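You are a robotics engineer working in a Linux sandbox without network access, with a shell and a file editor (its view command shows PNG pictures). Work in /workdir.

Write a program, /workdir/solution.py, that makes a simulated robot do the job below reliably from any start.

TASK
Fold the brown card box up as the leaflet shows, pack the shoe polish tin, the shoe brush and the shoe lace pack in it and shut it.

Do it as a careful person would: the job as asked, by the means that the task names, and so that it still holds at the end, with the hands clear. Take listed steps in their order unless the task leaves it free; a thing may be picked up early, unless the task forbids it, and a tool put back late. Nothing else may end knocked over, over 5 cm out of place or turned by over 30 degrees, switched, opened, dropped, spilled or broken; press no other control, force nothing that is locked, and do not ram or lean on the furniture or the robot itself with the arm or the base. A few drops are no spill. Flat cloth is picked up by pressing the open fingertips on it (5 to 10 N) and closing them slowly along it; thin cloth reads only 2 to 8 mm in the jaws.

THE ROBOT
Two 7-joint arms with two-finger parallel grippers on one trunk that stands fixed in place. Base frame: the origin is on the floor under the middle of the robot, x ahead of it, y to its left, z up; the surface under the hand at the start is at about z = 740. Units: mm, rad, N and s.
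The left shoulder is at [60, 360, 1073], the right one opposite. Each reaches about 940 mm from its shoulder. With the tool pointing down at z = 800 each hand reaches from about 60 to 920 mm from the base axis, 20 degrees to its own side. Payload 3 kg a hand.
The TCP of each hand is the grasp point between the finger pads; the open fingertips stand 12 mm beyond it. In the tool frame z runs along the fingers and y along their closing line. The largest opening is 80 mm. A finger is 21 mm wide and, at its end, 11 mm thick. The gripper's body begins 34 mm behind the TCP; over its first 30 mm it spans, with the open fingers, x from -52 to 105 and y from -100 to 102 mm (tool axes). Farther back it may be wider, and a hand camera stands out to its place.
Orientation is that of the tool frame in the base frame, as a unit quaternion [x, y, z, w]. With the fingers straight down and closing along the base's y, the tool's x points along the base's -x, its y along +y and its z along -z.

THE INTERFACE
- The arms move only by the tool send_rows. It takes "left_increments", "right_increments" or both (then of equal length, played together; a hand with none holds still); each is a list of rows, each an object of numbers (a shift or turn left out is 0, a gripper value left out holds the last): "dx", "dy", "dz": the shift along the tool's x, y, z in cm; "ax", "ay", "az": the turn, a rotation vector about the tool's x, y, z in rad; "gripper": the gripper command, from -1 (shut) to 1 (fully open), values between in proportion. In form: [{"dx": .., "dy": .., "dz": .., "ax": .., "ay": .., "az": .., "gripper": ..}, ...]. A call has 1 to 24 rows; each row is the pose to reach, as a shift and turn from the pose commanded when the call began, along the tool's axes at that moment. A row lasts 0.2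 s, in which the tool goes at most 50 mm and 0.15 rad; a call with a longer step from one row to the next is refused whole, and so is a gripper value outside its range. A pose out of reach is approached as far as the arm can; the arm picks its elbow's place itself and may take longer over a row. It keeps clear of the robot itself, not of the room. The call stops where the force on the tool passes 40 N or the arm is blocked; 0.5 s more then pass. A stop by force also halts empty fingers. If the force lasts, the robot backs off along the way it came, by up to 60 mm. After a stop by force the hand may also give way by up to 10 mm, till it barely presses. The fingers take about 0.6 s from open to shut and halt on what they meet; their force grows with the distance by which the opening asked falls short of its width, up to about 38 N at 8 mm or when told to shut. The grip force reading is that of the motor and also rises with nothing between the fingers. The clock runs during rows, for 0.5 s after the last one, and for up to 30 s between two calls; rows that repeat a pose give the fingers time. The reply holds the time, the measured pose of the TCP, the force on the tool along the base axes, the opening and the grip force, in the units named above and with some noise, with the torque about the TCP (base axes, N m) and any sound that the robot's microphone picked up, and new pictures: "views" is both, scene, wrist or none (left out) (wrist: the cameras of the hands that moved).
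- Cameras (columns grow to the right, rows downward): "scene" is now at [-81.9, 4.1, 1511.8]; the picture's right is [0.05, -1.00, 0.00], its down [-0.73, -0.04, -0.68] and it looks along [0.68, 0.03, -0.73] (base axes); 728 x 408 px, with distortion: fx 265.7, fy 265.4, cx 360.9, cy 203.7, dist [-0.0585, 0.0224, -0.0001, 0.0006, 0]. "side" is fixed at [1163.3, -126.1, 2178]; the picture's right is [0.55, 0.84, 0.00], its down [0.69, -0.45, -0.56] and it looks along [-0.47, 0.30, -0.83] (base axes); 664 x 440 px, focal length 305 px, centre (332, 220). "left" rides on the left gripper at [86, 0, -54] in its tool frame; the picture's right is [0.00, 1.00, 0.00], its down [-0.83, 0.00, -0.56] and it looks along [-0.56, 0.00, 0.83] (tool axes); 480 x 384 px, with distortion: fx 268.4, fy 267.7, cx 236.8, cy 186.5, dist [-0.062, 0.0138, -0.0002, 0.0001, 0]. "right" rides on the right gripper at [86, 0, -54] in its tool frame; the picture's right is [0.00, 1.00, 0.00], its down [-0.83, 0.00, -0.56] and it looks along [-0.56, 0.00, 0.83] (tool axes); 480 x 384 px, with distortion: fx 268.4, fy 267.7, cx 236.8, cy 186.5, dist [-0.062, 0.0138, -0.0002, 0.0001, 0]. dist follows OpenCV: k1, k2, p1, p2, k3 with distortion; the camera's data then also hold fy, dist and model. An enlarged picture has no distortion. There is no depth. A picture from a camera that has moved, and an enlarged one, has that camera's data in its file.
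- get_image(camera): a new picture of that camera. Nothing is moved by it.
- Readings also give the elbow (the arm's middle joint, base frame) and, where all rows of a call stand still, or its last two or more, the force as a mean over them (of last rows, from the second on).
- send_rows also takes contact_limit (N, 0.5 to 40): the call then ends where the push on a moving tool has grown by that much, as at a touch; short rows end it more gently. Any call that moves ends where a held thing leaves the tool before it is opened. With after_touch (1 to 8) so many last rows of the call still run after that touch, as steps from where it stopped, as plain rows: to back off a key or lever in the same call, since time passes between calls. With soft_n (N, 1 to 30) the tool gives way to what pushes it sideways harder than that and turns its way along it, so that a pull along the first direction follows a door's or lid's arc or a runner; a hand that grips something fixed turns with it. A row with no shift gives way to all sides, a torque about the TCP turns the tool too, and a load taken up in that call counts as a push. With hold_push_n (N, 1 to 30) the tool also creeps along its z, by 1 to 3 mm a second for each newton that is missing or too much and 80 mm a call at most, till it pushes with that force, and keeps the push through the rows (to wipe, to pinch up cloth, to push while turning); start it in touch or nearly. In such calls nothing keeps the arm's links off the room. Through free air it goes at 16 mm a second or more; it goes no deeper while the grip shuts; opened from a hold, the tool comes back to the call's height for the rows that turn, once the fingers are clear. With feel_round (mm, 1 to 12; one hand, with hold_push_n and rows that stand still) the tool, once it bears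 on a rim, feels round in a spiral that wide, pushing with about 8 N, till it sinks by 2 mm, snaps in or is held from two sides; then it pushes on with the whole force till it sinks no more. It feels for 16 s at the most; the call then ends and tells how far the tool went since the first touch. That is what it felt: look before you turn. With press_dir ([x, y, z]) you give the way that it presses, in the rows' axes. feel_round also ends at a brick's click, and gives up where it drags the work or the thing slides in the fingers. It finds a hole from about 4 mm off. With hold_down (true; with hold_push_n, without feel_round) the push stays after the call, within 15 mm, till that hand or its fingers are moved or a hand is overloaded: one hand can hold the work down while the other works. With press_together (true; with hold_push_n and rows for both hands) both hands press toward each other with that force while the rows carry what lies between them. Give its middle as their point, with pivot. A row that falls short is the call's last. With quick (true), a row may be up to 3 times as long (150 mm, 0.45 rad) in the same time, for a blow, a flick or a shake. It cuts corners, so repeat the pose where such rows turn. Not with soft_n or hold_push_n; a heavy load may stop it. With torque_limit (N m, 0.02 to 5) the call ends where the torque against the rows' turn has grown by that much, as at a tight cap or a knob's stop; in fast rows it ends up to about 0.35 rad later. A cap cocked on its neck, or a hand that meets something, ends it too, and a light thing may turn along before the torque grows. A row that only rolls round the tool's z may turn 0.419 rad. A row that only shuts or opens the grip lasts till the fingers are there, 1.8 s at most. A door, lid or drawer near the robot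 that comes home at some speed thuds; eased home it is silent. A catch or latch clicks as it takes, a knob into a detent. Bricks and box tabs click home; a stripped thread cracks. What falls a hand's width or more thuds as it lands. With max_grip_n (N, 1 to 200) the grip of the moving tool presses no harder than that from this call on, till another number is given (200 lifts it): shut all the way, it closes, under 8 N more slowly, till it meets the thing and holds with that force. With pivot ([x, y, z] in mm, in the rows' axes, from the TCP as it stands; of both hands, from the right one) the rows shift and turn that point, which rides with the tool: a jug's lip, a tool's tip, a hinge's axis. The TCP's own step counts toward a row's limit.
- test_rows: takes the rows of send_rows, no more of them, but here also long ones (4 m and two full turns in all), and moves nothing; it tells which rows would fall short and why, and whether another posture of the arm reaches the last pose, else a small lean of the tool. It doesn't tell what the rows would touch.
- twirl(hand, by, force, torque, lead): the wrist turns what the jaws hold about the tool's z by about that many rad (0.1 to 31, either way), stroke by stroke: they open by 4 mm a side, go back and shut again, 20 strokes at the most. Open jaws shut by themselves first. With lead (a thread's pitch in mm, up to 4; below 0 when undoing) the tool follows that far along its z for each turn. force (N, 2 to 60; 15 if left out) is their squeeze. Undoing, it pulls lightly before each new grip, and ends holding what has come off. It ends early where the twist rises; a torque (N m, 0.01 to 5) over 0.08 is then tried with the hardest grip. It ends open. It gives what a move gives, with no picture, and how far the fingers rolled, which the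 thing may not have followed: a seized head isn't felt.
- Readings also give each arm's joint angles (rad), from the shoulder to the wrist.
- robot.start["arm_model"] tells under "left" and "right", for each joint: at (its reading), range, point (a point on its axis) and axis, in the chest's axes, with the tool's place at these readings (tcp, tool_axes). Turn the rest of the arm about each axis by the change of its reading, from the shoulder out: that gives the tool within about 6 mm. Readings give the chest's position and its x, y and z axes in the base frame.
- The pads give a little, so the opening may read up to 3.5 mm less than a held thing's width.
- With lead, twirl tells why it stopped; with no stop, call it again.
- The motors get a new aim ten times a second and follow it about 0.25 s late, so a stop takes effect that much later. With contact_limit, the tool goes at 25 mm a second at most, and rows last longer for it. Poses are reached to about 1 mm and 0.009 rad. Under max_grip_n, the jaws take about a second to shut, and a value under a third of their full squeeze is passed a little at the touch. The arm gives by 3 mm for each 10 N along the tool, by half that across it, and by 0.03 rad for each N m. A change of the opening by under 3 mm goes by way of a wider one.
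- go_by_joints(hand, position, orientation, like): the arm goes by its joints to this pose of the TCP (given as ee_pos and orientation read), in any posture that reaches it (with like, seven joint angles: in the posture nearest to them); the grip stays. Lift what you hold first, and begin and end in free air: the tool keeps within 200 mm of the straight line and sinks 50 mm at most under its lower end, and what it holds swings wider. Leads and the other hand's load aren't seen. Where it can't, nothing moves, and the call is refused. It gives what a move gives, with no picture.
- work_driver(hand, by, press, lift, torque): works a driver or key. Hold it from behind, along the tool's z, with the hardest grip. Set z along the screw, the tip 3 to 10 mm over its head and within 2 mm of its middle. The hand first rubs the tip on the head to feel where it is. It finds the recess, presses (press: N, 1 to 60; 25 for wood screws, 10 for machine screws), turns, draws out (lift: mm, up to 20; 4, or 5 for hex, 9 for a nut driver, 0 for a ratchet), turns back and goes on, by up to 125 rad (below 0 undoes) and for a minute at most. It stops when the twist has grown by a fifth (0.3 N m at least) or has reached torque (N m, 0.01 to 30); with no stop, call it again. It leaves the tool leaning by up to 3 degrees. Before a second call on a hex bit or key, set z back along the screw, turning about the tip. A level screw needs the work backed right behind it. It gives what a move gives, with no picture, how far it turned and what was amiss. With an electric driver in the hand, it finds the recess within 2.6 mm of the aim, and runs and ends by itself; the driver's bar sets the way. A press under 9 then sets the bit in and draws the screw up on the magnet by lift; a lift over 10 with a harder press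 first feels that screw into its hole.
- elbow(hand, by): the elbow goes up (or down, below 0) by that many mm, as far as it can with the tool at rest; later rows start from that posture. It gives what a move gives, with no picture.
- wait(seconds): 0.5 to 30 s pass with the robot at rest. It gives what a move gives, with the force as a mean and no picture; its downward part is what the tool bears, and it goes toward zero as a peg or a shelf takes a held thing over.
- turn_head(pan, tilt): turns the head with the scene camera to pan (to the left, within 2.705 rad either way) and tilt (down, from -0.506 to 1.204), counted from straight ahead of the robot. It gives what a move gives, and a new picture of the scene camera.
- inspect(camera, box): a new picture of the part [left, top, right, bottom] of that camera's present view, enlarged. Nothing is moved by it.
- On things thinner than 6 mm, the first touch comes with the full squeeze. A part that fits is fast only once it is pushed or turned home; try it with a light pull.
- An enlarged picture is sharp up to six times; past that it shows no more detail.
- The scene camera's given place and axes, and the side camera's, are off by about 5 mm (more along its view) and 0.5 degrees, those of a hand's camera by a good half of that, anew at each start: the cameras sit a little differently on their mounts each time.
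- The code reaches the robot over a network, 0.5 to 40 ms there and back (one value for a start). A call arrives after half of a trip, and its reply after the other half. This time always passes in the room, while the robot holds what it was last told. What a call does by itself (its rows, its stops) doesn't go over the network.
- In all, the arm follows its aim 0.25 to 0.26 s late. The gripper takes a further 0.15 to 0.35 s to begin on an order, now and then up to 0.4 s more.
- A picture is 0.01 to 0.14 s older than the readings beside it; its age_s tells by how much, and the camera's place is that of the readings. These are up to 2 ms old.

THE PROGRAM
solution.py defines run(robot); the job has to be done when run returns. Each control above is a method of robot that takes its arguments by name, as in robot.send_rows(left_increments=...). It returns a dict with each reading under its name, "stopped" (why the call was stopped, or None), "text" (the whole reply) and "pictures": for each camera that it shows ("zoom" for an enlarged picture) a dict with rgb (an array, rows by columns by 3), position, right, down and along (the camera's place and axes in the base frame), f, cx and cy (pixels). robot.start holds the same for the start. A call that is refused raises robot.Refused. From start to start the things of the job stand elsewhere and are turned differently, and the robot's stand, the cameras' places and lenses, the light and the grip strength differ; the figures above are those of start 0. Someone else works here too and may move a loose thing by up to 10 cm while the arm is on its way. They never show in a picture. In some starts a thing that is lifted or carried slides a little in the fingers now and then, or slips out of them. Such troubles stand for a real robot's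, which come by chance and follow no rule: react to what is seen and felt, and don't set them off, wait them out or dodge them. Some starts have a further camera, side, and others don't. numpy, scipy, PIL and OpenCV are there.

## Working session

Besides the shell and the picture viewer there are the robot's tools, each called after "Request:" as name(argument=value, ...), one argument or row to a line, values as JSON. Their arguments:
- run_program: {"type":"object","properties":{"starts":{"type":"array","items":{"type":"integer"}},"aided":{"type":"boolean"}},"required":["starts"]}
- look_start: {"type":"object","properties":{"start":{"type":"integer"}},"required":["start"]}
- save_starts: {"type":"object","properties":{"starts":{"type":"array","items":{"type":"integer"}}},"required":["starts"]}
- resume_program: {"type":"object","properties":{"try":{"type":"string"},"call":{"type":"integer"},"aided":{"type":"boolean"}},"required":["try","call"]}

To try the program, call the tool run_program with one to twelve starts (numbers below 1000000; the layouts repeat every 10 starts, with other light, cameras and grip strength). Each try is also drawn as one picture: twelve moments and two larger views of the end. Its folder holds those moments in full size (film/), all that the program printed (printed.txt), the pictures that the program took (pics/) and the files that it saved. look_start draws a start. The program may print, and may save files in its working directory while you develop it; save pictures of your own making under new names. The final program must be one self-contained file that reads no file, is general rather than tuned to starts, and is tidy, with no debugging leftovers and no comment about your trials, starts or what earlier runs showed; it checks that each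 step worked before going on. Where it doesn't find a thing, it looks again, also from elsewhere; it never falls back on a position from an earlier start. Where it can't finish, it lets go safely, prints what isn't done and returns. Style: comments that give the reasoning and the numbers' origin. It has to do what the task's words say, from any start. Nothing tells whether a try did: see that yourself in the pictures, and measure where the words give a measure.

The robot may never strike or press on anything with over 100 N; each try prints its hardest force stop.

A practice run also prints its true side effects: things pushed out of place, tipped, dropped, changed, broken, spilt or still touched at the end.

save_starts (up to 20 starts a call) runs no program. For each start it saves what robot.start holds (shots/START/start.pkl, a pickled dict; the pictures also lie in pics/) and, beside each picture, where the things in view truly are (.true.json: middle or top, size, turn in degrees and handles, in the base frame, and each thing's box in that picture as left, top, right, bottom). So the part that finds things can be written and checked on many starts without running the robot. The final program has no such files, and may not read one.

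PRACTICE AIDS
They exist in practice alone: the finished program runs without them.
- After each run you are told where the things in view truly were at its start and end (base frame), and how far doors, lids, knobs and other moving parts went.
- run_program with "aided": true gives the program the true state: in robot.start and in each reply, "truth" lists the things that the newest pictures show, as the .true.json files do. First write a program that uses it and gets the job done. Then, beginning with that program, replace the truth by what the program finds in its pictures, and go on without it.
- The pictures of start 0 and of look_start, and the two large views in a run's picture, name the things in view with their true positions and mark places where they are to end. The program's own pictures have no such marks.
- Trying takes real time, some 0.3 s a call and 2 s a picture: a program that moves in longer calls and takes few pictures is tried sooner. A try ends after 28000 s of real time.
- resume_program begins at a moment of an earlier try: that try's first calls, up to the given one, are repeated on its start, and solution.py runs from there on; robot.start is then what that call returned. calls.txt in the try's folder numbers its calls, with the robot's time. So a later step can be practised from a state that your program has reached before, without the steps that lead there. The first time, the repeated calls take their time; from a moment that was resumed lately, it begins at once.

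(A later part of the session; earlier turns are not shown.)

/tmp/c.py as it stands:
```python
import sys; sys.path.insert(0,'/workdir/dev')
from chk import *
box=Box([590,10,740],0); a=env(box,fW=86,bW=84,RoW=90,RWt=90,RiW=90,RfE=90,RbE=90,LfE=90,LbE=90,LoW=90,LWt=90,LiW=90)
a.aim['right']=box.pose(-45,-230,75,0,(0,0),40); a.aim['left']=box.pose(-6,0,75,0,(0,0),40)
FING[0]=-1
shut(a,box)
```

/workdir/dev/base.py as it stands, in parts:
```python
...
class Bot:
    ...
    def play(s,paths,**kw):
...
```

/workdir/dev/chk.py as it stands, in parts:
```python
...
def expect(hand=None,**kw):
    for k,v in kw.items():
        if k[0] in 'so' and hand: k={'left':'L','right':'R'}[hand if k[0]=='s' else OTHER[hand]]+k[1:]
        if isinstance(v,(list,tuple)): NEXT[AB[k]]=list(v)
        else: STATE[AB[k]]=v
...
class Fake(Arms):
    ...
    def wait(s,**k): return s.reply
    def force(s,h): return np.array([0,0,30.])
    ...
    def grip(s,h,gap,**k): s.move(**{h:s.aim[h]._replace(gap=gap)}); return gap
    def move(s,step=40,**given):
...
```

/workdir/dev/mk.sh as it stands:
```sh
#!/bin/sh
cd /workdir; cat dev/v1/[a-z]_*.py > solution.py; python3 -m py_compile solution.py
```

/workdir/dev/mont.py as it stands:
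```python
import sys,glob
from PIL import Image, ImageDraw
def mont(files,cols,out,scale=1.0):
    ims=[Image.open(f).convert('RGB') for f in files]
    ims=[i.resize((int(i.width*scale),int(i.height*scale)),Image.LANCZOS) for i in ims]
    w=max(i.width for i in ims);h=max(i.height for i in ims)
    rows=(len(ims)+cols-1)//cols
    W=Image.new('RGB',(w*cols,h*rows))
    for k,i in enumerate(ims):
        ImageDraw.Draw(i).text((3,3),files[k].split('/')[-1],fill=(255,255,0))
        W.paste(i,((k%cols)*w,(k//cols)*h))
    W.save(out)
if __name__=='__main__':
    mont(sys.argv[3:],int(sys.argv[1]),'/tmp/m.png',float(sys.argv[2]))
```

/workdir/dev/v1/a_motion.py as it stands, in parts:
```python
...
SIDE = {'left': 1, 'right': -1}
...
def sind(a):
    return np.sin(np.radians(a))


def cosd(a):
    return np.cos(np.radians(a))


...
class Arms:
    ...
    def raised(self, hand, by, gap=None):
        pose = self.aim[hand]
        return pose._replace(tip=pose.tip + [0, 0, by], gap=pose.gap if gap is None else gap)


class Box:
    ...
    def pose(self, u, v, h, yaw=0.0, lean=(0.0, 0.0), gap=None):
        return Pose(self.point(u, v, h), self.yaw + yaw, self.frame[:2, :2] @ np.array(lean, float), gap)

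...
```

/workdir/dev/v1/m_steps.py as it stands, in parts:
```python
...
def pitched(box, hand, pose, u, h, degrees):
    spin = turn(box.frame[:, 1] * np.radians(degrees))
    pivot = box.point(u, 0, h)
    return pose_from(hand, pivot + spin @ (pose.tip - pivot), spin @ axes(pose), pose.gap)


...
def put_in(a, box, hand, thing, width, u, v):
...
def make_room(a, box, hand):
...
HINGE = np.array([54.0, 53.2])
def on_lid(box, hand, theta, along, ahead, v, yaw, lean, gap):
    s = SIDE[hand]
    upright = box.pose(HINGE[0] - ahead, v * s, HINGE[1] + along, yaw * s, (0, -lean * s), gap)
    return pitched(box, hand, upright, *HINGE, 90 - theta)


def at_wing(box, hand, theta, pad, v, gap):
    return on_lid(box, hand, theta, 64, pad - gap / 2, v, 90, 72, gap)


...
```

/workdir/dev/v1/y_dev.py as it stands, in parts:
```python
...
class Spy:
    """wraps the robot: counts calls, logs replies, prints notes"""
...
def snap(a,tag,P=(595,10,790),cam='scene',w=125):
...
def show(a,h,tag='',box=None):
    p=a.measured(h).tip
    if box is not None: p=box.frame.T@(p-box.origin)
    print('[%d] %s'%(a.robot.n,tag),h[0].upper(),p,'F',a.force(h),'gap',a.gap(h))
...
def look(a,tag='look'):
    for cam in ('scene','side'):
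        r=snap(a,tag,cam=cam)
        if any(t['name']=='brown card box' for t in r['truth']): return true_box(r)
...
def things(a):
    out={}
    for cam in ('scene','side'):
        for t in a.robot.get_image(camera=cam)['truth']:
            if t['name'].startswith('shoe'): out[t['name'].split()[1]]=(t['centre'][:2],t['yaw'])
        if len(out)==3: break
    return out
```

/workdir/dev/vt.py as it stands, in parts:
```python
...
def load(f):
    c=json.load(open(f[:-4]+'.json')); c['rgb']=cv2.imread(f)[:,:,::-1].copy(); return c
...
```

View /tmp/m.png

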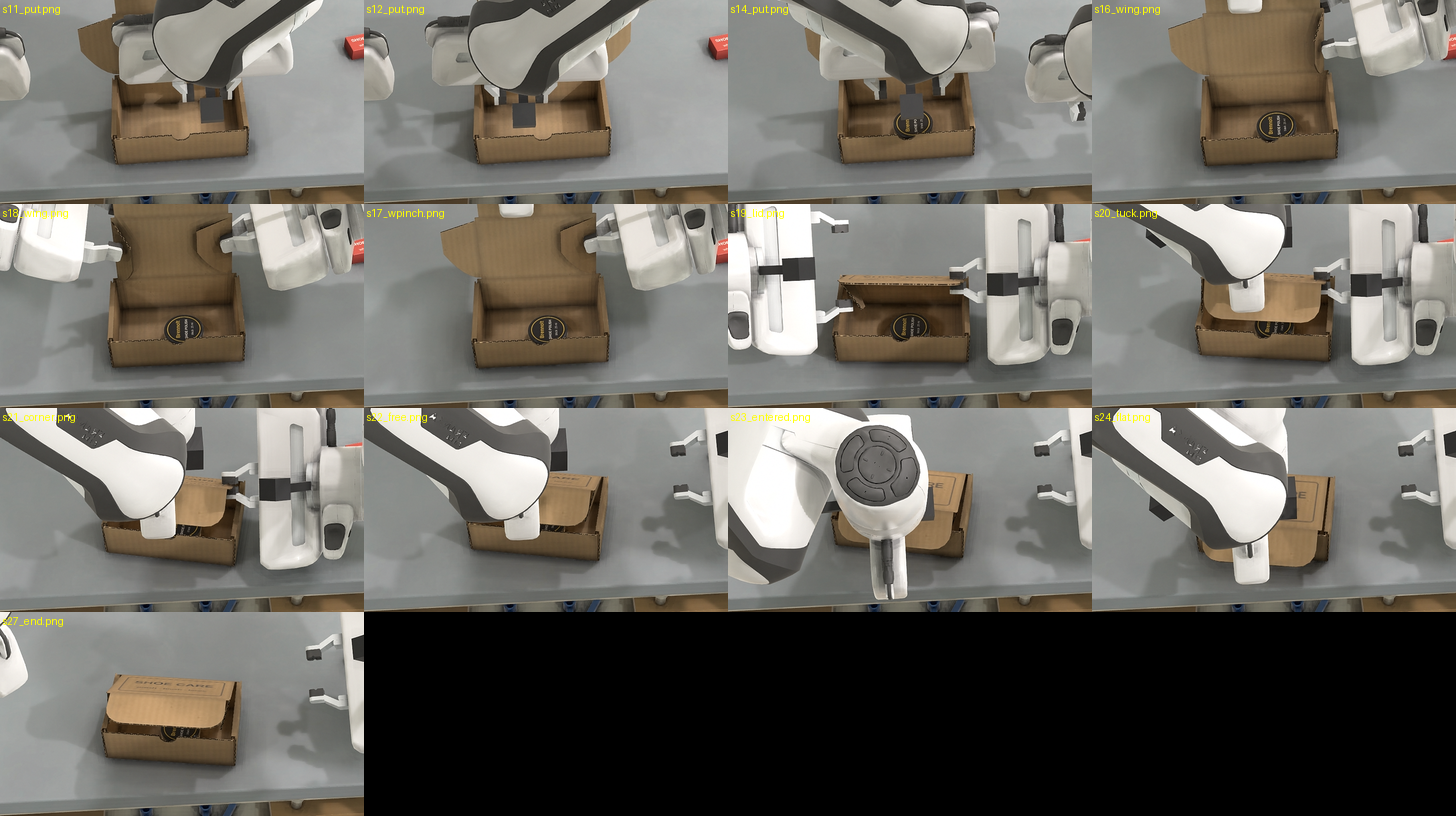

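```bash
cd /workdir; python - <<'E'
import pickle,numpy as np
np.set_printoptions(precision=2,suppress=True,linewidth=200)
for n,name,kw,r in pickle.load(open('runs/037_start9/log.pkl','rb')):
    if n in(220+k for k in range(1,7)) or n in (230,231,232,236,237,248,251):
        h='left' if n>245 else 'right'
        print(n,name,len(kw.get(h+'_increments',[])),r['time_s'],r[h+'_ee_pos'],r[h+'_orientation'],r[h+'_contact_force'],r[h+'_torque'],r[h+'_finger_gap'],r[h+'_joint angles'],r[h+'_elbow'])
E
python dev/mont.py 3 0.6 $(ls runs/037_start9/film/* | sed -n '3,8p')
```

```text
221 send_rows 13 341.9 [611.3, -341.3, 812.0] [0.719, -0.695, -0.001, 0.004] [-0.1, 0.1, 0.1] [-0.02, 0.05, 0.01] 45.8 [-0.527, 0.534, 0.531, 2.178, -0.513, 0.559, -1.218] [272.7, -436.5, 1307.8]
222 send_rows 5 343.4 [612.1, -341.3, 752.1] [0.718, -0.696, 0.0, 0.0] [-1.3, -0.5, 13.5] [0.14, -0.03, 0.01] 44.9 [-0.442, 0.674, 0.421, 2.128, -0.613, 0.459, -1.145] [305.2, -438.9, 1274.8]
223 send_rows 1 344.5 [613.2, -341.3, 752.2] [0.718, -0.696, -0.001, 0.0] [0.0, 0.3, 2.0] [-0.03, -0.04, 0.03] 41.5 [-0.445, 0.674, 0.424, 2.126, -0.609, 0.464, -1.15] [305.1, -440.7, 1275.8]
224 send_rows 24 349.8 [585.8, -28.7, 818.6] [-0.011, 1.0, -0.001, 0.0] [0.5, -0.3, -0.1] [0.02, 0.01, 0.0] 0.3 [0.265, 0.614, 0.304, 1.927, -0.293, 0.644, 0.731] [292.5, -270.3, 1284.9]
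225 send_rows 5 351.4 [586.3, -28.7, 763.0] [-0.011, 1.0, 0.0, 0.001] [0.0, -0.5, 2.4] [-0.11, -0.03, -0.03] 0.3 [0.302, 0.733, 0.257, 1.894, -0.33, 0.555, 0.756] [311.2, -259.0, 1254.3]
226 send_rows 3 352.5 [586.3, -28.1, 760.7] [-0.011, 1.0, -0.006, 0.004] [-1.5, -1.8, 12.4] [-0.57, -0.01, -0.07] 0.3 [0.316, 0.737, 0.244, 1.887, -0.34, 0.559, 0.768] [310.9, -258.0, 1251.9]
230 send_rows 19 360.4 [726.8, -268.7, 819.2] [0.777, -0.629, -0.001, 0.001] [0.8, 0.1, -0.8] [0.0, -0.02, -0.01] 50.3 [-0.33, 0.806, 0.536, 1.679, -0.532, 0.812, -1.335] [336.7, -409.0, 1240.1]
231 send_rows 5 362.0 [727.0, -268.0, 752.2] [0.775, -0.631, 0.0, 0.0] [-0.8, -1.6, 2.2] [-0.01, -0.11, -0.02] 49.6 [-0.279, 0.932, 0.468, 1.632, -0.581, 0.721, -1.304] [354.6, -403.2, 1200.9]
232 send_rows 1 363.2 [727.0, -267.7, 752.2] [0.775, -0.631, 0.0, 0.0] [-0.9, 0.0, 1.5] [-0.02, -0.06, 0.0] 33.9 [-0.279, 0.934, 0.468, 1.63, -0.581, 0.721, -1.304] [354.6, -403.2, 1200.9]
236 send_rows 3 372.5 [584.7, 40.0, 765.9] [-0.019, 1.0, 0.019, 0.009] [-7.7, 0.0, 24.1] [1.22, -0.16, 0.32] 0.0 [0.401, 0.803, 0.258, 1.758, -0.291, 0.583, 0.785] [313.1, -228.2, 1234.6]
237 send_rows 1 374.8 [585.8, 40.0, 767.7] [-0.019, 0.999, 0.026, 0.009] [-0.4, -0.2, 1.3] [0.03, -0.02, -0.01] 35.1 [0.393, 0.798, 0.264, 1.766, -0.286, 0.571, 0.777] [314.2, -230.4, 1237.5]
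248 send_rows 24 398.0 [582.3, 26.0, 827.3] [-0.01, 1.0, 0.003, 0.002] [0.5, 0.0, 0.2] [-0.01, 0.04, 0.0] 48.5 [0.424, 0.571, 0.15, 1.944, -0.147, 0.635, 0.689] [271.2, 249.5, 1297.7]
251 send_rows 3 401.4 [587.1, 0.7, 766.6] [-0.013, 1.0, -0.009, 0.005] [-0.8, 0.0, 8.4] [-0.58, -0.04, -0.14] 48.4 [0.461, 0.738, 0.136, 1.848, -0.161, 0.548, 0.724] [299.7, 228.3, 1253.4]
```

View /tmp/m.png

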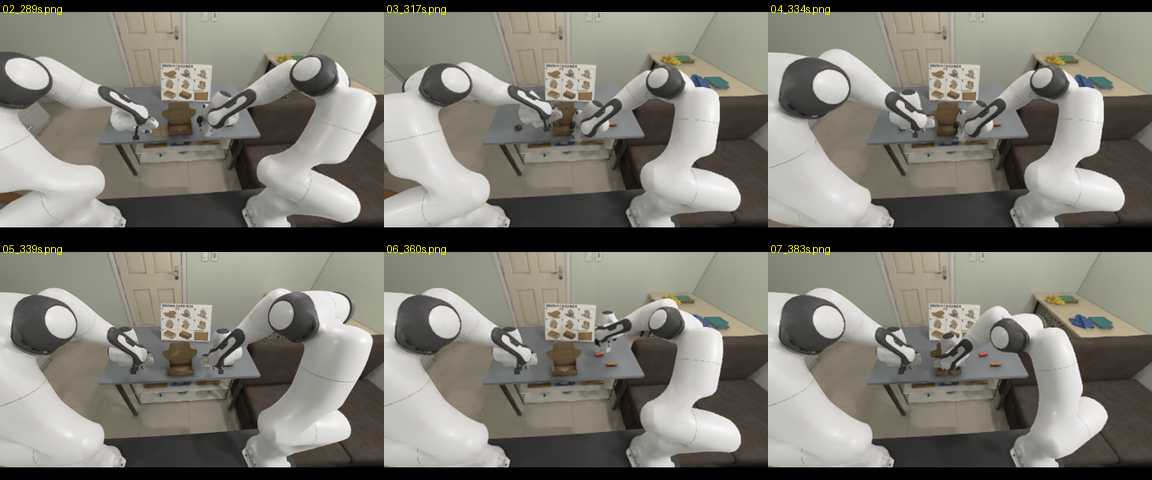

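```bash
cd /workdir/runs/037_start9; python ../../dev/mont.py 2 1.0 s19_lid.png s14_put.png
```

```text
(no output)
```

View /tmp/m.png

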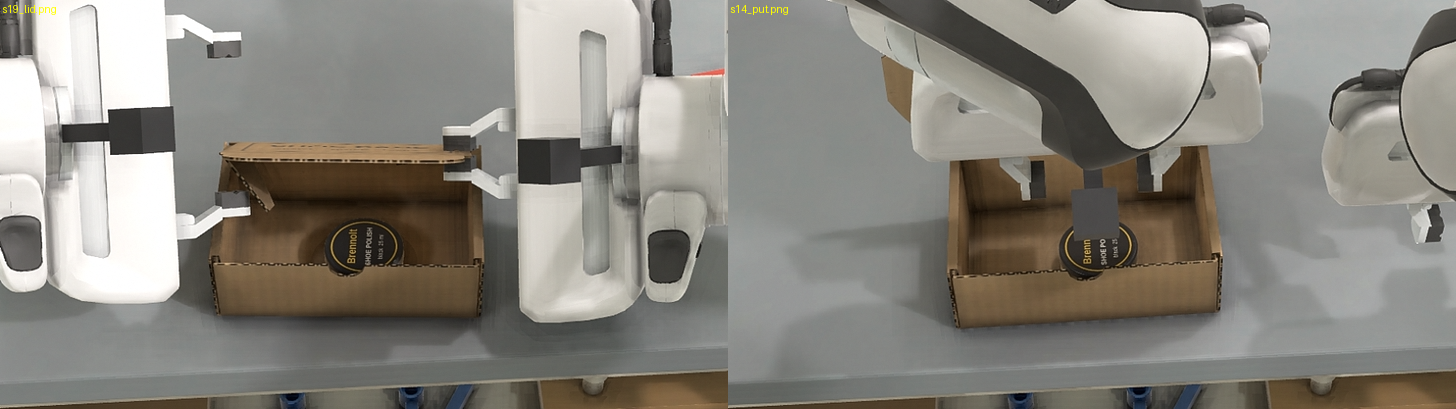

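```bash
cd /workdir; python - <<'E'
p='dev/v1/m_steps.py'; s=open(p).read()
i=s.index("def at_wing")
s=s[:i]+'''def at_wing(box, hand, theta, along, pad, v, gap):
    return on_lid(box, hand, theta, along, pad - gap / 2, v, 90, 72, gap)


def fold_wing(a, box, hand, along):
    s = SIDE[hand]
    def at(along, pad, out, gap):
        return at_wing(box, hand, 84, along, pad, 73 + out, gap)
    a.move(**{hand: [box.pose(-45, 230 * s, 100, 90 * s, (0, -30 * s), 80), at(60, -22, 92, 80)]})
    a.move(step=20, **{hand: at(60, -20, 29, 80)})
    expect(hand, sw=[24, 54, 82, 110, 136])
    a.move(step=8, **{hand: [at(60, 2, 28, 80), at(60, 16, 20, 80), at(60, 24, 6, 80), at(along, 24, -9, 80), at(along, 20, -19, 80)]})
    expect(hand, sw=[136, 172])
    a.move(step=5, **{hand: [at(along, 20, -19, 24), at(along, 5, -19, 6)]})
    print('wing pinch', a.grip(hand, 0)); snap(a, 'wpinch')


def leave_wing(a, box, hand, theta, along):
    a.grip(hand, 36)
    expect(hand, sw=[110, 103, 103])
    a.move(step=15, **{hand: [at_wing(box, hand, theta, along, 24, 64, 36), at_wing(box, hand, theta, along + 5, 24, 100, 36), at_wing(box, hand, min(theta, 120), 64, 24, 160, 36)]})


def fold_tuck(a, box, hand):
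    def at(pad, out, gap):
        return on_lid(box, hand, 84, 95 + out, pad - gap / 2, 15, -90, 0, gap)
    corner = HINGE + 95 * np.array([cosd(84), sind(84)])
    held = at(0, 15, 0)
    expect(tuck=[20, 40, 60, 60, 40])
    a.move(step=10, **{hand: [pitched(box, hand, held, *corner, -t) for t in (20, 40, 60, 60, 40)]})
    show(a, hand, 'bent', box); snap(a, 'bent')
    a.grip(hand, 20)
    expect(tuck=[33])
    a.move(**{hand: [pitched(box, hand, at(10, 55, 20), *corner, -35), at(14, 58, 80)]})
    expect(tuck=[54, 82, 110, 136])
    a.move(step=8, **{hand: [at(16, 20, 80), at(24, 6, 80), at(24, -9, 80), at(20, -19, 80)]})
    expect(tuck=[136, 172])
    a.move(step=5, **{hand: [at(20, -19, 24), at(5, -19, 6)]})
    print('tuck pinch', a.grip(hand, 0))
    a.reply = a.robot.wait(seconds=5); snap(a, 'tpinch')
    a.grip(hand, 36)
    expect(tuck=[110, 103])
    a.move(step=15, **{hand: [at(24, -9, 36), at(24, 40, 36)]})


def shut(a, box):
    ray = lambda angle: np.array([cosd(angle), sind(angle)])
    top = lambda along, gap: on_lid(box, 'left', 84, along, 0, 15, -90, 0, gap)
    a.move(left=[box.pose(-45, 200, 170, 0, (0, 0), 50), box.pose(0, 160, 215, -90, (0, 0), 50), top(160, 50)])
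    a.move(step=20, left=top(110, 50))
    print('tuck pinch', a.grip('left', 0))
    fold_wing(a, box, 'right', 37)
    fold_tuck(a, box, 'left')
    a.move(left=[box.pose(0, 160, 190, -90, (0, 0), 80), box.pose(-45, 230, 150, 0, (0, 0), 80)])
    fold_wing(a, box, 'left', 62)
    leave_wing(a, box, 'right', 84, 37)
    snap(a, 'one')
    low = 132
    angles = (100, 116, low)
    expect(Lid=[t - 84 for t in angles])
    a.move(step=8, left=[at_wing(box, 'left', t, 62, 2, 54, 0) for t in angles])
    show(a, 'left', 'lid', box); snap(a, 'lid')
    def on_top(theta, r=80):
        u, h = HINGE + r * ray(theta) + ray(theta - 90) + [10.5, 0]
        return box.pose(u, -20, h, 0, (0, 0), 0)
    a.move(right=[box.pose(-45, -230, 170, 0, (0, 0), 0), box.pose(0, -150, 170, 0, (0, 0), 0)])
    leave_wing(a, box, 'left', low, 62)
    expect(Lid=28)
    snap(a, 'free')
    a.move(right=[box.pose(20, -20, 175, 0, (0, 0), 0), on_top(106, 84)])
    angles = (120, 135, 150, 160, 170, 180)
    expect(Lid=[t - 84 for t in angles])
    for t, r in zip(angles, (82, 80, 80, 82, 84, 86)):
        expect(Lid=[t - 84])
        a.move(step=6, right=on_top(t, r))
        show(a, 'right', t, box); snap(a, 'shut')
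    a.move(step=1, right=[a.raised('right', -4)] * 8)
    show(a, 'right', 'pressed', box); snap(a, 'pressed')
    a.move(step=10, right=[a.raised('right', 50)])
    snap(a, 'left')
    a.move(right=box.pose(-20, -230, 150, 0, (0, 0), 70))
    a.reply = a.robot.wait(seconds=10)
    snap(a, 'end')
'''
open(p,'w').write(s)
E
python /tmp/c.py
```

```text
shut:3 L.root/tuck -1@1.0; L.tip-/tuck -1@1.0
tuck pinch 0
fold_wing:6 R.tip-/Rw -3@4.0
fold_wing:8 R.root/Lid -2@1.0; R.root/Rw -2@1.0; R.tip+/Lid -3@1.0; R.tip+/Rw -2@1.0; R.tip-/Rw -2@1.0
wing pinch 0
  -- wpinch
fold_tuck:9 L.root/tuck -1@0.3; L.tip+/tuck -1@2.7; L.tip-/tuck -1@0.3
  -- bent
fold_tuck:14 L.tip+/Lid -3@1.0; L.tip+/tuck -2@1.0; L.tip-/tuck -1@1.0
tuck pinch 0
  -- tpinch
fold_wing:20 L.tip+/Lw -3@4.0
fold_wing:22 L.root/Lid -2@1.0; L.root/Lw -2@1.0; L.tip+/Lw -2@1.0; L.tip-/Lid -3@1.0; L.tip-/Lw -2@1.0
wing pinch 0
  -- wpinch
leave_wing:24 R.tip-/Rw -3@1.0
  -- one
shut:25 L.root/Lid -2@0.3; L.root/Lw -2@1.7; L.tip+/Lw -2@0.3; L.tip-/Lid -3@3.0; L.tip-/Lw -2@3.0
  -- lid
leave_wing:28 L.tip+/Lw -3@1.0
  -- free
  -- shut
  -- shut
  -- shut
  -- shut
  -- shut
  -- shut
shut:36 R.tip+/Lid -4@1.0; R.tip-/Lid -4@1.0
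  -- pressed
  -- left
  -- end
```

```bash
cd /workdir; cat > dev/v1/z_run.py <<'E'

def run(robot):
    a=Arms(Spy(robot,219))
    box=look(a); T=things(a)
    a.robot.only=['Lid','tuck','LLidw','RLidw','bW','fW']
    a.move(right=[box.pose(-45,-230,80,0,(0,0),0),box.pose(-6,-40,80,0,(0,0),0)])
    for v,g in ((-40,0),(-15,0),(15,0),(40,0),(0,48)):
        a.move(right=[box.pose(-6,v,22,0,(0,0),g)]*2)
        a.move(step=2,right=box.pose(-6,v,5,0,(0,0),g))
        show(a,'right','probe %s'%a.reply['right_torque'],box)
        a.move(right=box.pose(-6,v,22,0,(0,0),g))
    a.move(right=box.pose(-6,0,80,0,(0,0),48))
    put_in(a,box,'right',T['brush'],26,2,-33)
    put_in(a,box,'right',T['lace'],30,0,31)
    make_room(a,box,'right')
    put_in(a,box,'left',T['polish'],50,-6,-1.5)
    box=look(a)
    shut(a,box)
E
sh dev/mk.sh
```

```text
(no output)
```

Request:
resume_program(
  try="037_start9",
  call=219,
  aided=true,
)

```text
start 9: the program ran to its end; ended at 531 s after 111 calls; force stops 1, the hardest at 45 N; side effects: none; picture: runs/038_start9/film.png
truly, at the start (base frame, mm): brown card box middle [613.0, -2.0, 741.0], turned -90.0 degrees; shoe polish tin middle [624.0, 334.0, 749.0], turned -86.0 degrees; brown card box inside top [617.0, -2.0, 742.0], turned -90.0 degrees; shoe brush middle [615.0, -334.0, 751.0], turned -88.0 degrees; shoe lace pack middle [728.0, -262.0, 749.0], turned -78.0 degrees; brown card box right front ear middle [541.0, -101.0, 741.0], turned to -0.0 degrees (shut 90.0, open 0.0); brown card box right inner wall middle [614.0, -165.0, 741.0], turned to -0.0 degrees (shut 90.0, open 0.0); brown card box right wall top middle [614.0, -137.0, 741.0], turned to -0.0 degrees (shut 90.0, open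 0.0); brown card box left inner wall middle [613.0, 161.0, 741.0], turned to -0.0 degrees (shut 90.0, open 0.0); brown card box right outer wall middle [613.0, -109.0, 741.0], turned to -0.0 degrees (shut 90.0, open 0.0); brown card box left wall top middle [613.0, 134.0, 741.0], turned to -0.0 degrees (shut 90.0, open 0.0); brown card box left outer wall middle [613.0, 105.0, 741.0], turned to -0.0 degrees (shut 90.0, open 0.0); brown card box left front ear middle [540.0, 97.0, 741.0], turned to -0.0 degrees (shut 90.0, open 0.0); brown card box left back ear middle [686.0, 98.0, 741.0], turned to 0.0 degrees (shut 90.0, open 0.0); brown card box front wall middle [539.0, -2.0, 741.0], turned to 0.0 degrees (shut 90.0, open 0.0); brown card box right back ear middle [686.0, -101.0, 741.0], turned to 0.0 degrees (shut 90.0, open 0.0)
truly, at the end (base frame, mm): brown card box middle [568.0, 3.0, 741.0], turned -85.0 degrees; shoe polish tin middle [565.0, 1.0, 751.0], turned 6.0 degrees; brown card box inside top [572.0, 3.0, 742.0], turned -85.0 degrees; shoe brush middle [577.0, -58.0, 753.0], turned -175.0 degrees; shoe lace pack middle [557.0, 58.0, 751.0], turned -172.0 degrees; brown card box left lid wing middle [575.0, 72.0, 823.0], turned to 103.0 degrees (shut 90.0, open 0.0); brown card box left wall top middle [561.0, 81.0, 793.0], turned to 82.5 degrees (shut 90.0, open 0.0); brown card box left back ear middle [592.0, 83.0, 768.0], turned to 89.4 degrees (shut 90.0, open 0.0); brown card box left outer wall middle [561.0, 83.0, 767.0], turned to 89.4 degrees (shut 90.0, open 0.0); brown card box left inner wall middle [561.0, 78.0, 768.0], turned to 96.6 degrees (shut 90.0, open 0.0); brown card box left front ear middle [530.0, 78.0, 768.0], turned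 to 89.6 degrees (shut 90.0, open 0.0); brown card box lid middle [597.0, 5.0, 832.0], turned to 41.9 degrees (shut 90.0, open 0.0); brown card box right lid wing middle [587.0, -64.0, 823.0], turned to 103.2 degrees (shut 90.0, open 0.0); brown card box tuck flap middle [550.0, 1.0, 861.0], turned to 81.8 degrees (shut 90.0, open 0.0); brown card box right wall top middle [574.0, -76.0, 793.0], turned to 81.9 degrees (shut 90.0, open 0.0); brown card box back wall middle [620.0, 7.0, 767.0], turned to 81.9 degrees (shut 90.0, open 0.0)
truly, parts that move: brown card box right front ear turns from 90 (shut) to 0 (open) degrees: -0 at the start, -0 to 90.1 on the way, 89.7 at the end; brown card box right inner wall turns from 90 (shut) to 0 (open) degrees: -0 at the start, -0 to 97.3 on the way, 97.3 at the end; brown card box right wall top turns from 90 (shut) to 0 (open) degrees: -0 at the start, -0 to 89.2 on the way, 81.9 at the end; brown card box left inner wall turns from 90 (shut) to 0 (open) degrees: -0 at the start, -0 to 107.4 on the way, 96.6 at the end; brown card box right outer wall turns from 90 (shut) to 0 (open) degrees: -0 at the start, -0 to 90.5 on the way, 89.4 at the end; brown card box left wall top turns from 90 (shut) to 0 (open) degrees: -0 at the start, -0 to 93 on the way, 82.5 at the end; brown card box left outer wall turns from 90 (shut) to 0 (open) degrees: -0 at the start, -0 to 90.5 on the way, 89.4 at the end; brown card box left front ear turns from 90 (shut) to 0 (open) degrees: -0 at the start, -0 to 90.1 on the way, 89.6 at the end
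2
[245] down R [ -5.8 -31.8  11.3] F [0.5 0.2 1.2] gap 25.2
[248] put box[593, 4, 741] y2 t0 Lid=0 RLidw=2 bW=84 fW=86 tuck=-0
grip 28.6
[255] down R [-4.1 33.2 15.6] F [-2.2 -1.5 10.3] gap 28.6
[258] put box[593, 4, 741] y2 t0 LLidw=-1 Lid=0 bW=84 fW=86 tuck=-0
[263] room box[593, 5, 741] y2 t0 LLidw=-1 RLidw=2
grip 48.5
[270] down L [-4.  -1.5 13.3] F [-0.5 -0.9  5.7] gap 48.5
[273] put box[593, 4, 741] y2 t0 Lid=0 bW=84 fW=86
[274] look box[593, 4, 741] y2 t0 Lid=0 bW=84 fW=86
tuck pinch 1.5
wing pinch 3.8
[283] wpinch box[592, 4, 741] y1 t0 LLidw=-1 Lid=-1 RLidw=172 bW=84 fW=86 tuck=1
[284] bent L [ 55.9  16.  160.5] F [-1.4  0.6  2.4] gap 1.5
[285] bent box[592, 4, 741] y1 t0 LLidw=-1 Lid=-1 RLidw=172 bW=84 tuck=40
tuck pinch 8.7
[292] tpinch box[594, 5, 741] y0 t0 LLidw=-1 Lid=0 RLidw=172 bW=84 tuck=157
wing pinch 3.5
[301] wpinch box[592, 5, 741] y1 t0 LLidw=172 Lid=-0 RLidw=172 bW=84 tuck=94
[304] one box[595, 2, 741] y4 t0 LLidw=172 Lid=-0 RLidw=104 bW=84 tuck=94
[305] lid L [12.5 54.2 98.9] F [-0.1 -1.4  2.5] gap 3.5
[306] lid box[598, 2, 742] y5 t0 LLidw=172 Lid=46 RLidw=103 bW=85 fW=86 tuck=94
[310] free box[590, 5, 741] y11 t0 LLidw=103 Lid=25 RLidw=103 tuck=94
[312] 120 R [ 24.3 -20.4 125.9] F [1.1 0.  0.9] gap 0.1
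[313] shut box[588, 5, 741] y10 t0 LLidw=103 Lid=33 RLidw=103 bW=86 tuck=94
[314] 135 R [  9.2 -19.3 111.4] F [ 0.2 -0.2  0.5] gap 0.1
[315] shut box[588, 5, 741] y10 t0 LLidw=103 Lid=47 RLidw=103 bW=86 fW=86 tuck=94
[316] 150 R [ -3.9 -18.9  95.4] F [0.2 0.  0.7] gap 0.1
[317] shut box[587, 6, 741] y10 t0 LLidw=103 Lid=61 RLidw=103 bW=86 fW=86 tuck=94
[318] 160 R [ -9.3 -20.   87.3] F [ 2.5 -1.2  7.9] gap 0.1
[319] shut box[587, 6, 741] y10 t0 LLidw=103 Lid=67 RLidw=103 bW=86 fW=83 tuck=90
[320] 170 R [ -9.7 -19.7  86.9] F [ 8.8 -2.5 29.4] gap 0.1
[321] shut box[586, 6, 741] y10 t0 LLidw=103 Lid=68 RLidw=103 bW=86 fW=82 tuck=89
   NOTE 322 stopped in row 3 (right hand): the force on the tool passed its limit at 45 N (the readings are from after the stop); the commanded pose is now the measured one []
[322] 180 R [ -7.9 -20.   86.3] F [-0.8 -0.8 -0.2] gap 0.8
[323] shut box[581, 4, 741] y10 t0 LLidw=103 Lid=73 RLidw=103 bW=82 fW=81 tuck=82
[324] pressed R [ -7.9 -19.4  83.6] F [ 1.  -0.4  3.6] gap 0.2
[325] pressed box[581, 4, 741] y10 t0 LLidw=103 Lid=74 RLidw=103 bW=82 fW=81 tuck=82
[327] left box[568, 3, 741] y5 t0 LLidw=103 Lid=42 RLidw=103 bW=82 tuck=82
[330] end box[568, 3, 741] y5 t0 LLidw=103 Lid=42 RLidw=103 bW=82 tuck=82
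```

```bash
cd /workdir; head -24 runs/038_start9/printed.txt | cut -c1-220
```

```text
[221] look box[592, 4, 741] y2 t0 LLidw=-1 LWt=91 LfE=89 LiW=89 LoW=89 RLidw=2 RWt=89 RbE=89 RfE=89 RiW=90 RoW=89
[225] probe [-0.23, -0.09, -0.06] R [ -5.4 -39.1   8.8] F [-1.7 -1.2  5.9] gap 0.0
[228] probe [-0.39, -0.02, -0.08] R [ -5.6 -14.    9.6] F [-1.4 -0.3  7.3] gap 0.0
[231] probe [0.93, -0.05, 0.2] R [-4.7 17.8 14.2] F [-3.1 -2.2 15.6] gap 0.0
[234] probe [0.56, -0.06, 0.17] R [-4.3 42.8 13.6] F [-3.5  0.5 13.9] gap 0.0
[237] probe [0.73, 0.0, 0.12] R [-4.5  2.2 11.5] F [-2.  -2.5  8.6] gap 48.0
grip 25.2
[245] down R [ -5.8 -31.8  11.3] F [0.5 0.2 1.2] gap 25.2
[248] put box[593, 4, 741] y2 t0 Lid=0 RLidw=2 bW=84 fW=86 tuck=-0
grip 28.6
[255] down R [-4.1 33.2 15.6] F [-2.2 -1.5 10.3] gap 28.6
[258] put box[593, 4, 741] y2 t0 LLidw=-1 Lid=0 bW=84 fW=86 tuck=-0
[263] room box[593, 5, 741] y2 t0 LLidw=-1 RLidw=2
grip 48.5
[270] down L [-4.  -1.5 13.3] F [-0.5 -0.9  5.7] gap 48.5
[273] put box[593, 4, 741] y2 t0 Lid=0 bW=84 fW=86
[274] look box[593, 4, 741] y2 t0 Lid=0 bW=84 fW=86
tuck pinch 1.5
wing pinch 3.8
[283] wpinch box[592, 4, 741] y1 t0 LLidw=-1 Lid=-1 RLidw=172 bW=84 fW=86 tuck=1
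[284] bent L [ 55.9  16.  160.5] F [-1.4  0.6  2.4] gap 1.5
[285] bent box[592, 4, 741] y1 t0 LLidw=-1 Lid=-1 RLidw=172 bW=84 tuck=40
tuck pinch 8.7
[292] tpinch box[594, 5, 741] y0 t0 LLidw=-1 Lid=0 RLidw=172 bW=84 tuck=157
```

```bash
cd /workdir
python - <<'E'
p='dev/v1/m_steps.py'; s=open(p).read()
i=s.index("def leave_wing"); j=s.index("def fold_tuck")
s=s[:i]+'''def leave_wings(a, box, alongs):
    expect(Lw=[103], Rw=[103])
    a.move(step=3, **{hand: at_wing(box, hand, 84, along, 52, 56, 80) for hand, along in alongs.items()})
    a.move(step=25, **{hand: at_wing(box, hand, 84, 64, 52, 160, 80) for hand in alongs})


'''+s[j:]
i=s.index("    leave_wing(a, box, 'right', 84, 37)")
s=s[:i]+'''    a.reply = a.robot.wait(seconds=4)
    leave_wings(a, box, {'left': 62, 'right': 37})


def close_lid(a, box, hand):
    s = SIDE[hand]
    ray = lambda angle: np.array([cosd(angle), sind(angle)])
    def on_top(theta, r, pitch, gap, back=0):
        u, h = HINGE + r * ray(theta) + ray(theta - 90) - gap / 2 * ray(pitch) + back * ray(pitch + 90)
        return box.pose(u, 0, h, -90 * s, (pitch, 0), gap)
    a.move(**{hand: [box.pose(-20, 200 * s, 170, 0, (0, 0), 56), box.pose(20, 150 * s, 200, -90 * s, (0, 0), 56), on_top(84, 73, -35, 56, 45)]})
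    a.move(step=10, **{hand: on_top(84, 73, -35, 56)})
    expect(tuck=[108])
    a.move(step=3, **{hand: [on_top(84, 73, -38, 27)] * 3})
    show(a, hand, 'corner', box); snap(a, 'corner')
    for t in (100, 120, 140, 152, 160):
        expect(Lid=[t - 84])
        a.move(step=6, **{hand: on_top(t, 73, t - 126, 27)})
        show(a, hand, t, box); snap(a, 'carry')
    expect(Lid=[76, 76, 86, 96], tuck=[92, 92, 92, 90])
    a.move(step=4, **{hand: [on_top(160, 73, 20, 44), on_top(160, 73, 5, 70), on_top(170, 74, 0, 70), on_top(180, 75, 0, 70)]})
    show(a, hand, 'flat', box); snap(a, 'flat')
    a.move(step=1, **{hand: [a.raised(hand, -4)] * 8})
    show(a, hand, 'pressed', box); snap(a, 'pressed')
    a.move(step=10, **{hand: a.raised(hand, 50)})
    snap(a, 'left')
    a.move(**{hand: box.pose(-20, 230 * s, 150, -45 * s, (0, 0), 70)})
    a.reply = a.robot.wait(seconds=10)
    snap(a, 'end')
'''
open(p,'w').write(s)
E
cat >> /tmp/c.py <<'E'
print('----'); close_lid(a,box,'right')
E
python /tmp/c.py | tail -22
cat > dev/v1/z_run.py <<'E'

def run(robot):
    a=Arms(Spy(robot,301))
    box=Box([592.5,4.5,740],1.5)
    a.robot.only=['Lid','tuck','LLidw','RLidw','bW','fW']
    a.aim={h:p._replace(gap=0) for h,p in a.aim.items()}
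    a.reply=a.robot.wait(seconds=4)
    leave_wings(a, box, {'left': 62, 'right': 37})
    box=look(a)
    close_lid(a,box,'right')
E
sh dev/mk.sh
```

```text
  -- wpinch
fold_tuck:9 L.root/tuck -1@0.3; L.tip+/tuck -1@2.7; L.tip-/tuck -1@0.3
  -- bent
fold_tuck:14 L.tip+/Lid -3@1.0; L.tip+/tuck -2@1.0; L.tip-/tuck -1@1.0
tuck pinch 0
  -- tpinch
fold_wing:20 L.tip+/Lw -3@4.0
fold_wing:22 L.root/Lid -2@1.0; L.root/Lw -2@1.0; L.tip+/Lw -2@1.0; L.tip-/Lid -3@1.0; L.tip-/Lw -2@1.0
wing pinch 0
  -- wpinch
----
  -- corner
  -- carry
  -- carry
  -- carry
  -- carry
  -- carry
  -- flat
close_lid:34 R.tip-/Lid -4@1.0
  -- pressed
  -- left
  -- end
```

Request:
resume_program(
  try="038_start9",
  call=301,
  aided=true,
)

```text
start 9: the program ran to its end; ended at 535 s after 29 calls; force stops 0; side effects: none; picture: runs/039_start9/film.png
truly, at the start (base frame, mm): brown card box middle [613.0, -2.0, 741.0], turned -90.0 degrees; shoe polish tin middle [624.0, 334.0, 749.0], turned -86.0 degrees; brown card box inside top [617.0, -2.0, 742.0], turned -90.0 degrees; shoe brush middle [615.0, -334.0, 751.0], turned -88.0 degrees; shoe lace pack middle [728.0, -262.0, 749.0], turned -78.0 degrees; brown card box right front ear middle [541.0, -101.0, 741.0], turned to -0.0 degrees (shut 90.0, open 0.0); brown card box right inner wall middle [614.0, -165.0, 741.0], turned to -0.0 degrees (shut 90.0, open 0.0); brown card box right wall top middle [614.0, -137.0, 741.0], turned to -0.0 degrees (shut 90.0, open 0.0); brown card box left inner wall middle [613.0, 161.0, 741.0], turned to -0.0 degrees (shut 90.0, open 0.0); brown card box right outer wall middle [613.0, -109.0, 741.0], turned to -0.0 degrees (shut 90.0, open 0.0); brown card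 box left wall top middle [613.0, 134.0, 741.0], turned to -0.0 degrees (shut 90.0, open 0.0); brown card box left outer wall middle [613.0, 105.0, 741.0], turned to -0.0 degrees (shut 90.0, open 0.0); brown card box left front ear middle [540.0, 97.0, 741.0], turned to -0.0 degrees (shut 90.0, open 0.0); brown card box left back ear middle [686.0, 98.0, 741.0], turned to 0.0 degrees (shut 90.0, open 0.0); brown card box front wall middle [539.0, -2.0, 741.0], turned to 0.0 degrees (shut 90.0, open 0.0); brown card box right back ear middle [686.0, -101.0, 741.0], turned to 0.0 degrees (shut 90.0, open 0.0)
truly, at the end (base frame, mm): brown card box middle [580.0, 6.0, 741.0], turned -88.0 degrees; shoe polish tin middle [569.0, 3.0, 751.0], turned -1.0 degrees; brown card box inside top [584.0, 6.0, 742.0], turned -88.0 degrees; shoe brush middle [579.0, -56.0, 753.0], turned -178.0 degrees; shoe lace pack middle [574.0, 59.0, 751.0], turned 180.0 degrees; brown card box left lid wing middle [580.0, 75.0, 812.0], turned to 101.1 degrees (shut 90.0, open 0.0); brown card box left wall top middle [578.0, 85.0, 793.0], turned to 90.4 degrees (shut 90.0, open 0.0); brown card box left back ear middle [607.0, 85.0, 766.0], turned to 89.4 degrees (shut 90.0, open 0.0); brown card box left outer wall middle [578.0, 87.0, 767.0], turned to 89.4 degrees (shut 90.0, open 0.0); brown card box left inner wall middle [578.0, 82.0, 768.0], turned to 88.8 degrees (shut 90.0, open 0.0); brown card box left front ear middle [548.0, 84.0, 767.0], turned to 89.4 degrees (shut 90.0, open 0.0); brown card box lid middle [595.0, 6.0, 825.0], turned to 50.0 degrees (shut 90.0, open 0.0); brown card box right lid wing middle [584.0, -62.0, 812.0], turned to 103.3 degrees (shut 90.0, open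 0.0); brown card box right wall top middle [583.0, -73.0, 793.0], turned to 88.8 degrees (shut 90.0, open 0.0); brown card box back wall middle [630.0, 7.0, 767.0], turned to 88.0 degrees (shut 90.0, open 0.0); brown card box tuck flap middle [546.0, 5.0, 838.0], turned to 93.5 degrees (shut 90.0, open 0.0)
truly, parts that move: brown card box right front ear turns from 90 (shut) to 0 (open) degrees: -0 at the start, -0 to 90.1 on the way, 89.4 at the end; brown card box right inner wall turns from 90 (shut) to 0 (open) degrees: -0 at the start, -0 to 90.4 on the way, 90.4 at the end; brown card box right wall top turns from 90 (shut) to 0 (open) degrees: -0 at the start, -0 to 89.1 on the way, 88.8 at the end; brown card box left inner wall turns from 90 (shut) to 0 (open) degrees: -0 at the start, -0 to 88.8 on the way, 88.8 at the end; brown card box right outer wall turns from 90 (shut) to 0 (open) degrees: -0 at the start, -0 to 90.5 on the way, 89.4 at the end; brown card box left wall top turns from 90 (shut) to 0 (open) degrees: -0 at the start, -0 to 91.7 on the way, 90.4 at the end; brown card box left outer wall turns from 90 (shut) to 0 (open) degrees: -0 at the start, -0 to 89.4 on the way, 89.4 at the end; brown card box left front ear turns from 90 (shut) to 0 (open) degrees: -0 at the start, -0 to 89.4 on the way, 89.4 at the end
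[306] look box[591, 7, 741] y1 t0 LLidw=101 RLidw=104
   NOTE 308 None ['right hand out of reach, approached as far as the arm can: row 9 (row 9: the arm is stretched; short by 16.0 mm and 0.052 rad)']
   NOTE 310 None ['right hand out of reach, approached as far as the arm can: row 3 (row 3: the arm is stretched; short by 4.0 mm and 0.017 rad)']
[310] corner R [ 42.9   0.6 140.3] F [-0.4 -0.5  0.3] gap 39.1
[311] corner box[590, 7, 741] y1 t0 LLidw=101 Lid=3 RLidw=104 bW=84 tuck=94
[312] 100 R [ 30.3  -1.  132.3] F [-0.3 -0.4  2.1] gap 27.7
[313] carry box[573, 6, 741] y1 t0 LLidw=101 Lid=2 RLidw=103 bW=84 tuck=115
[314] 120 R [  4.9   0.7 121.2] F [-1.4  1.2  5.1] gap 28.6
[315] carry box[574, 6, 745] y1 t5 LLidw=101 Lid=31 RLidw=103 bW=84 fW=86 tuck=115
[316] 140 R [-14.7   0.1  98. ] F [ 0.5 -1.3  2.6] gap 27.3
[317] carry box[588, 5, 741] y1 t0 LLidw=101 Lid=52 RLidw=103 bW=86 fW=86 tuck=114
[318] 152 R [-22.4  -0.2  83.5] F [-0.6 -0.2  1.6] gap 27.2
[319] carry box[589, 5, 741] y1 t0 LLidw=101 Lid=64 RLidw=103 bW=86 fW=86 tuck=114
[320] 160 R [-25.3   0.   72. ] F [ 0.  -0.5  2.4] gap 27.2
[321] carry box[590, 5, 741] y1 t0 LLidw=101 Lid=72 RLidw=103 bW=86 fW=86 tuck=114
[322] flat R [-52.6   0.8  69. ] F [-1.1 -5.5 28.4] gap 69.6
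[323] flat box[581, 6, 741] y2 t0 LLidw=101 Lid=77 RLidw=106 fW=86 tuck=94
[324] pressed R [-54.9   0.8  59.5] F [-3.  -4.  21.7] gap 69.8
[325] pressed box[581, 6, 741] y2 t0 LLidw=126 Lid=89 RLidw=135 fW=86 tuck=91
[327] left box[580, 6, 741] y2 t0 LLidw=101 Lid=54 RLidw=103 fW=86 tuck=94
[330] end box[580, 6, 741] y2 t0 LLidw=101 Lid=50 RLidw=103 bW=88 tuck=94
```

```bash
cd /workdir; python - <<'E'
p='dev/v1/m_steps.py'; s=open(p).read()
i=s.index("def leave_wings"); j=s.index("def fold_tuck")
s=s[:i]+'''def leave_wings(a, box, alongs):
    angles = (100, 112, 125, 125, 125, 125, 125, 125, 125, 115, 104)
    expect(Lid=[t - 84 for t in angles])
    a.move(step=8, **{hand: [at_wing(box, hand, t, along, 2, 54, 0) for t in angles] for hand, along in alongs.items()})
    snap(a, 'rolled')
    expect(Lw=[103], Rw=[103])
    a.move(step=3, **{hand: at_wing(box, hand, 104, along, 52, 56, 80) for hand, along in alongs.items()})
    a.move(step=25, **{hand: at_wing(box, hand, 104, 64, 52, 160, 80) for hand in alongs})


'''+s[j:]
s=s.replace("on_top(84, 73, -35, 56, 45)]","on_top(103, 73, -12, 56, 45)]").replace("on_top(84, 73, -35, 56)}","on_top(103, 73, -15, 56)}").replace("[on_top(84, 73, -38, 27)] * 3","[on_top(104, 73, -18, 29)] * 3")
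s=s.replace("for t in (100, 120, 140, 152, 160):","for t in (120, 140, 160):").replace("on_top(t, 73, t - 126, 27)","on_top(t, 73, t - 126, 29)")
s=s.replace('''    a.move(step=1, **{hand: [a.raised(hand, -4)] * 8})
    show(a, hand, 'pressed', box); snap(a, 'pressed')''','''    for k in range(4):
        a.move(step=1, **{hand: [a.raised(hand, -3)] * 8})
        show(a, hand, 'pressed', box); snap(a, 'pressed')
        if a.force(hand)[2] > 8: break''')
open(p,'w').write(s)
E
python /tmp/c.py | tail -14
cat > dev/v1/z_run.py <<'E'

def run(robot):
    a=Arms(Spy(robot,219))
    box=look(a)
    a.robot.only=['Lid','tuck','LLidw','RLidw','bW','fW']
    shut(a,box)
    box=look(a)
    close_lid(a,box,'right')
E
sh dev/mk.sh
```

```text
wing pinch 0
  -- wpinch
leave_wings:23 L.root/Lid -2@2.7; L.root/Lw -2@0.7; L.tip+/Lw -2@0.3; L.tip-/Lid -3@3.0; L.tip-/Lw -2@3.0; R.root/Lid -2@0.7; R.root/Rw -2@1.0; R.tip+/Lid -3@3.0; R.tip+/Rw -2@3.0; R.tip-/Rw -2@0.3
  -- rolled
----
  -- corner
  -- carry
  -- carry
  -- carry
  -- flat
close_lid:33 R.tip-/Lid -3@1.0
  -- pressed
  -- left
  -- end
```

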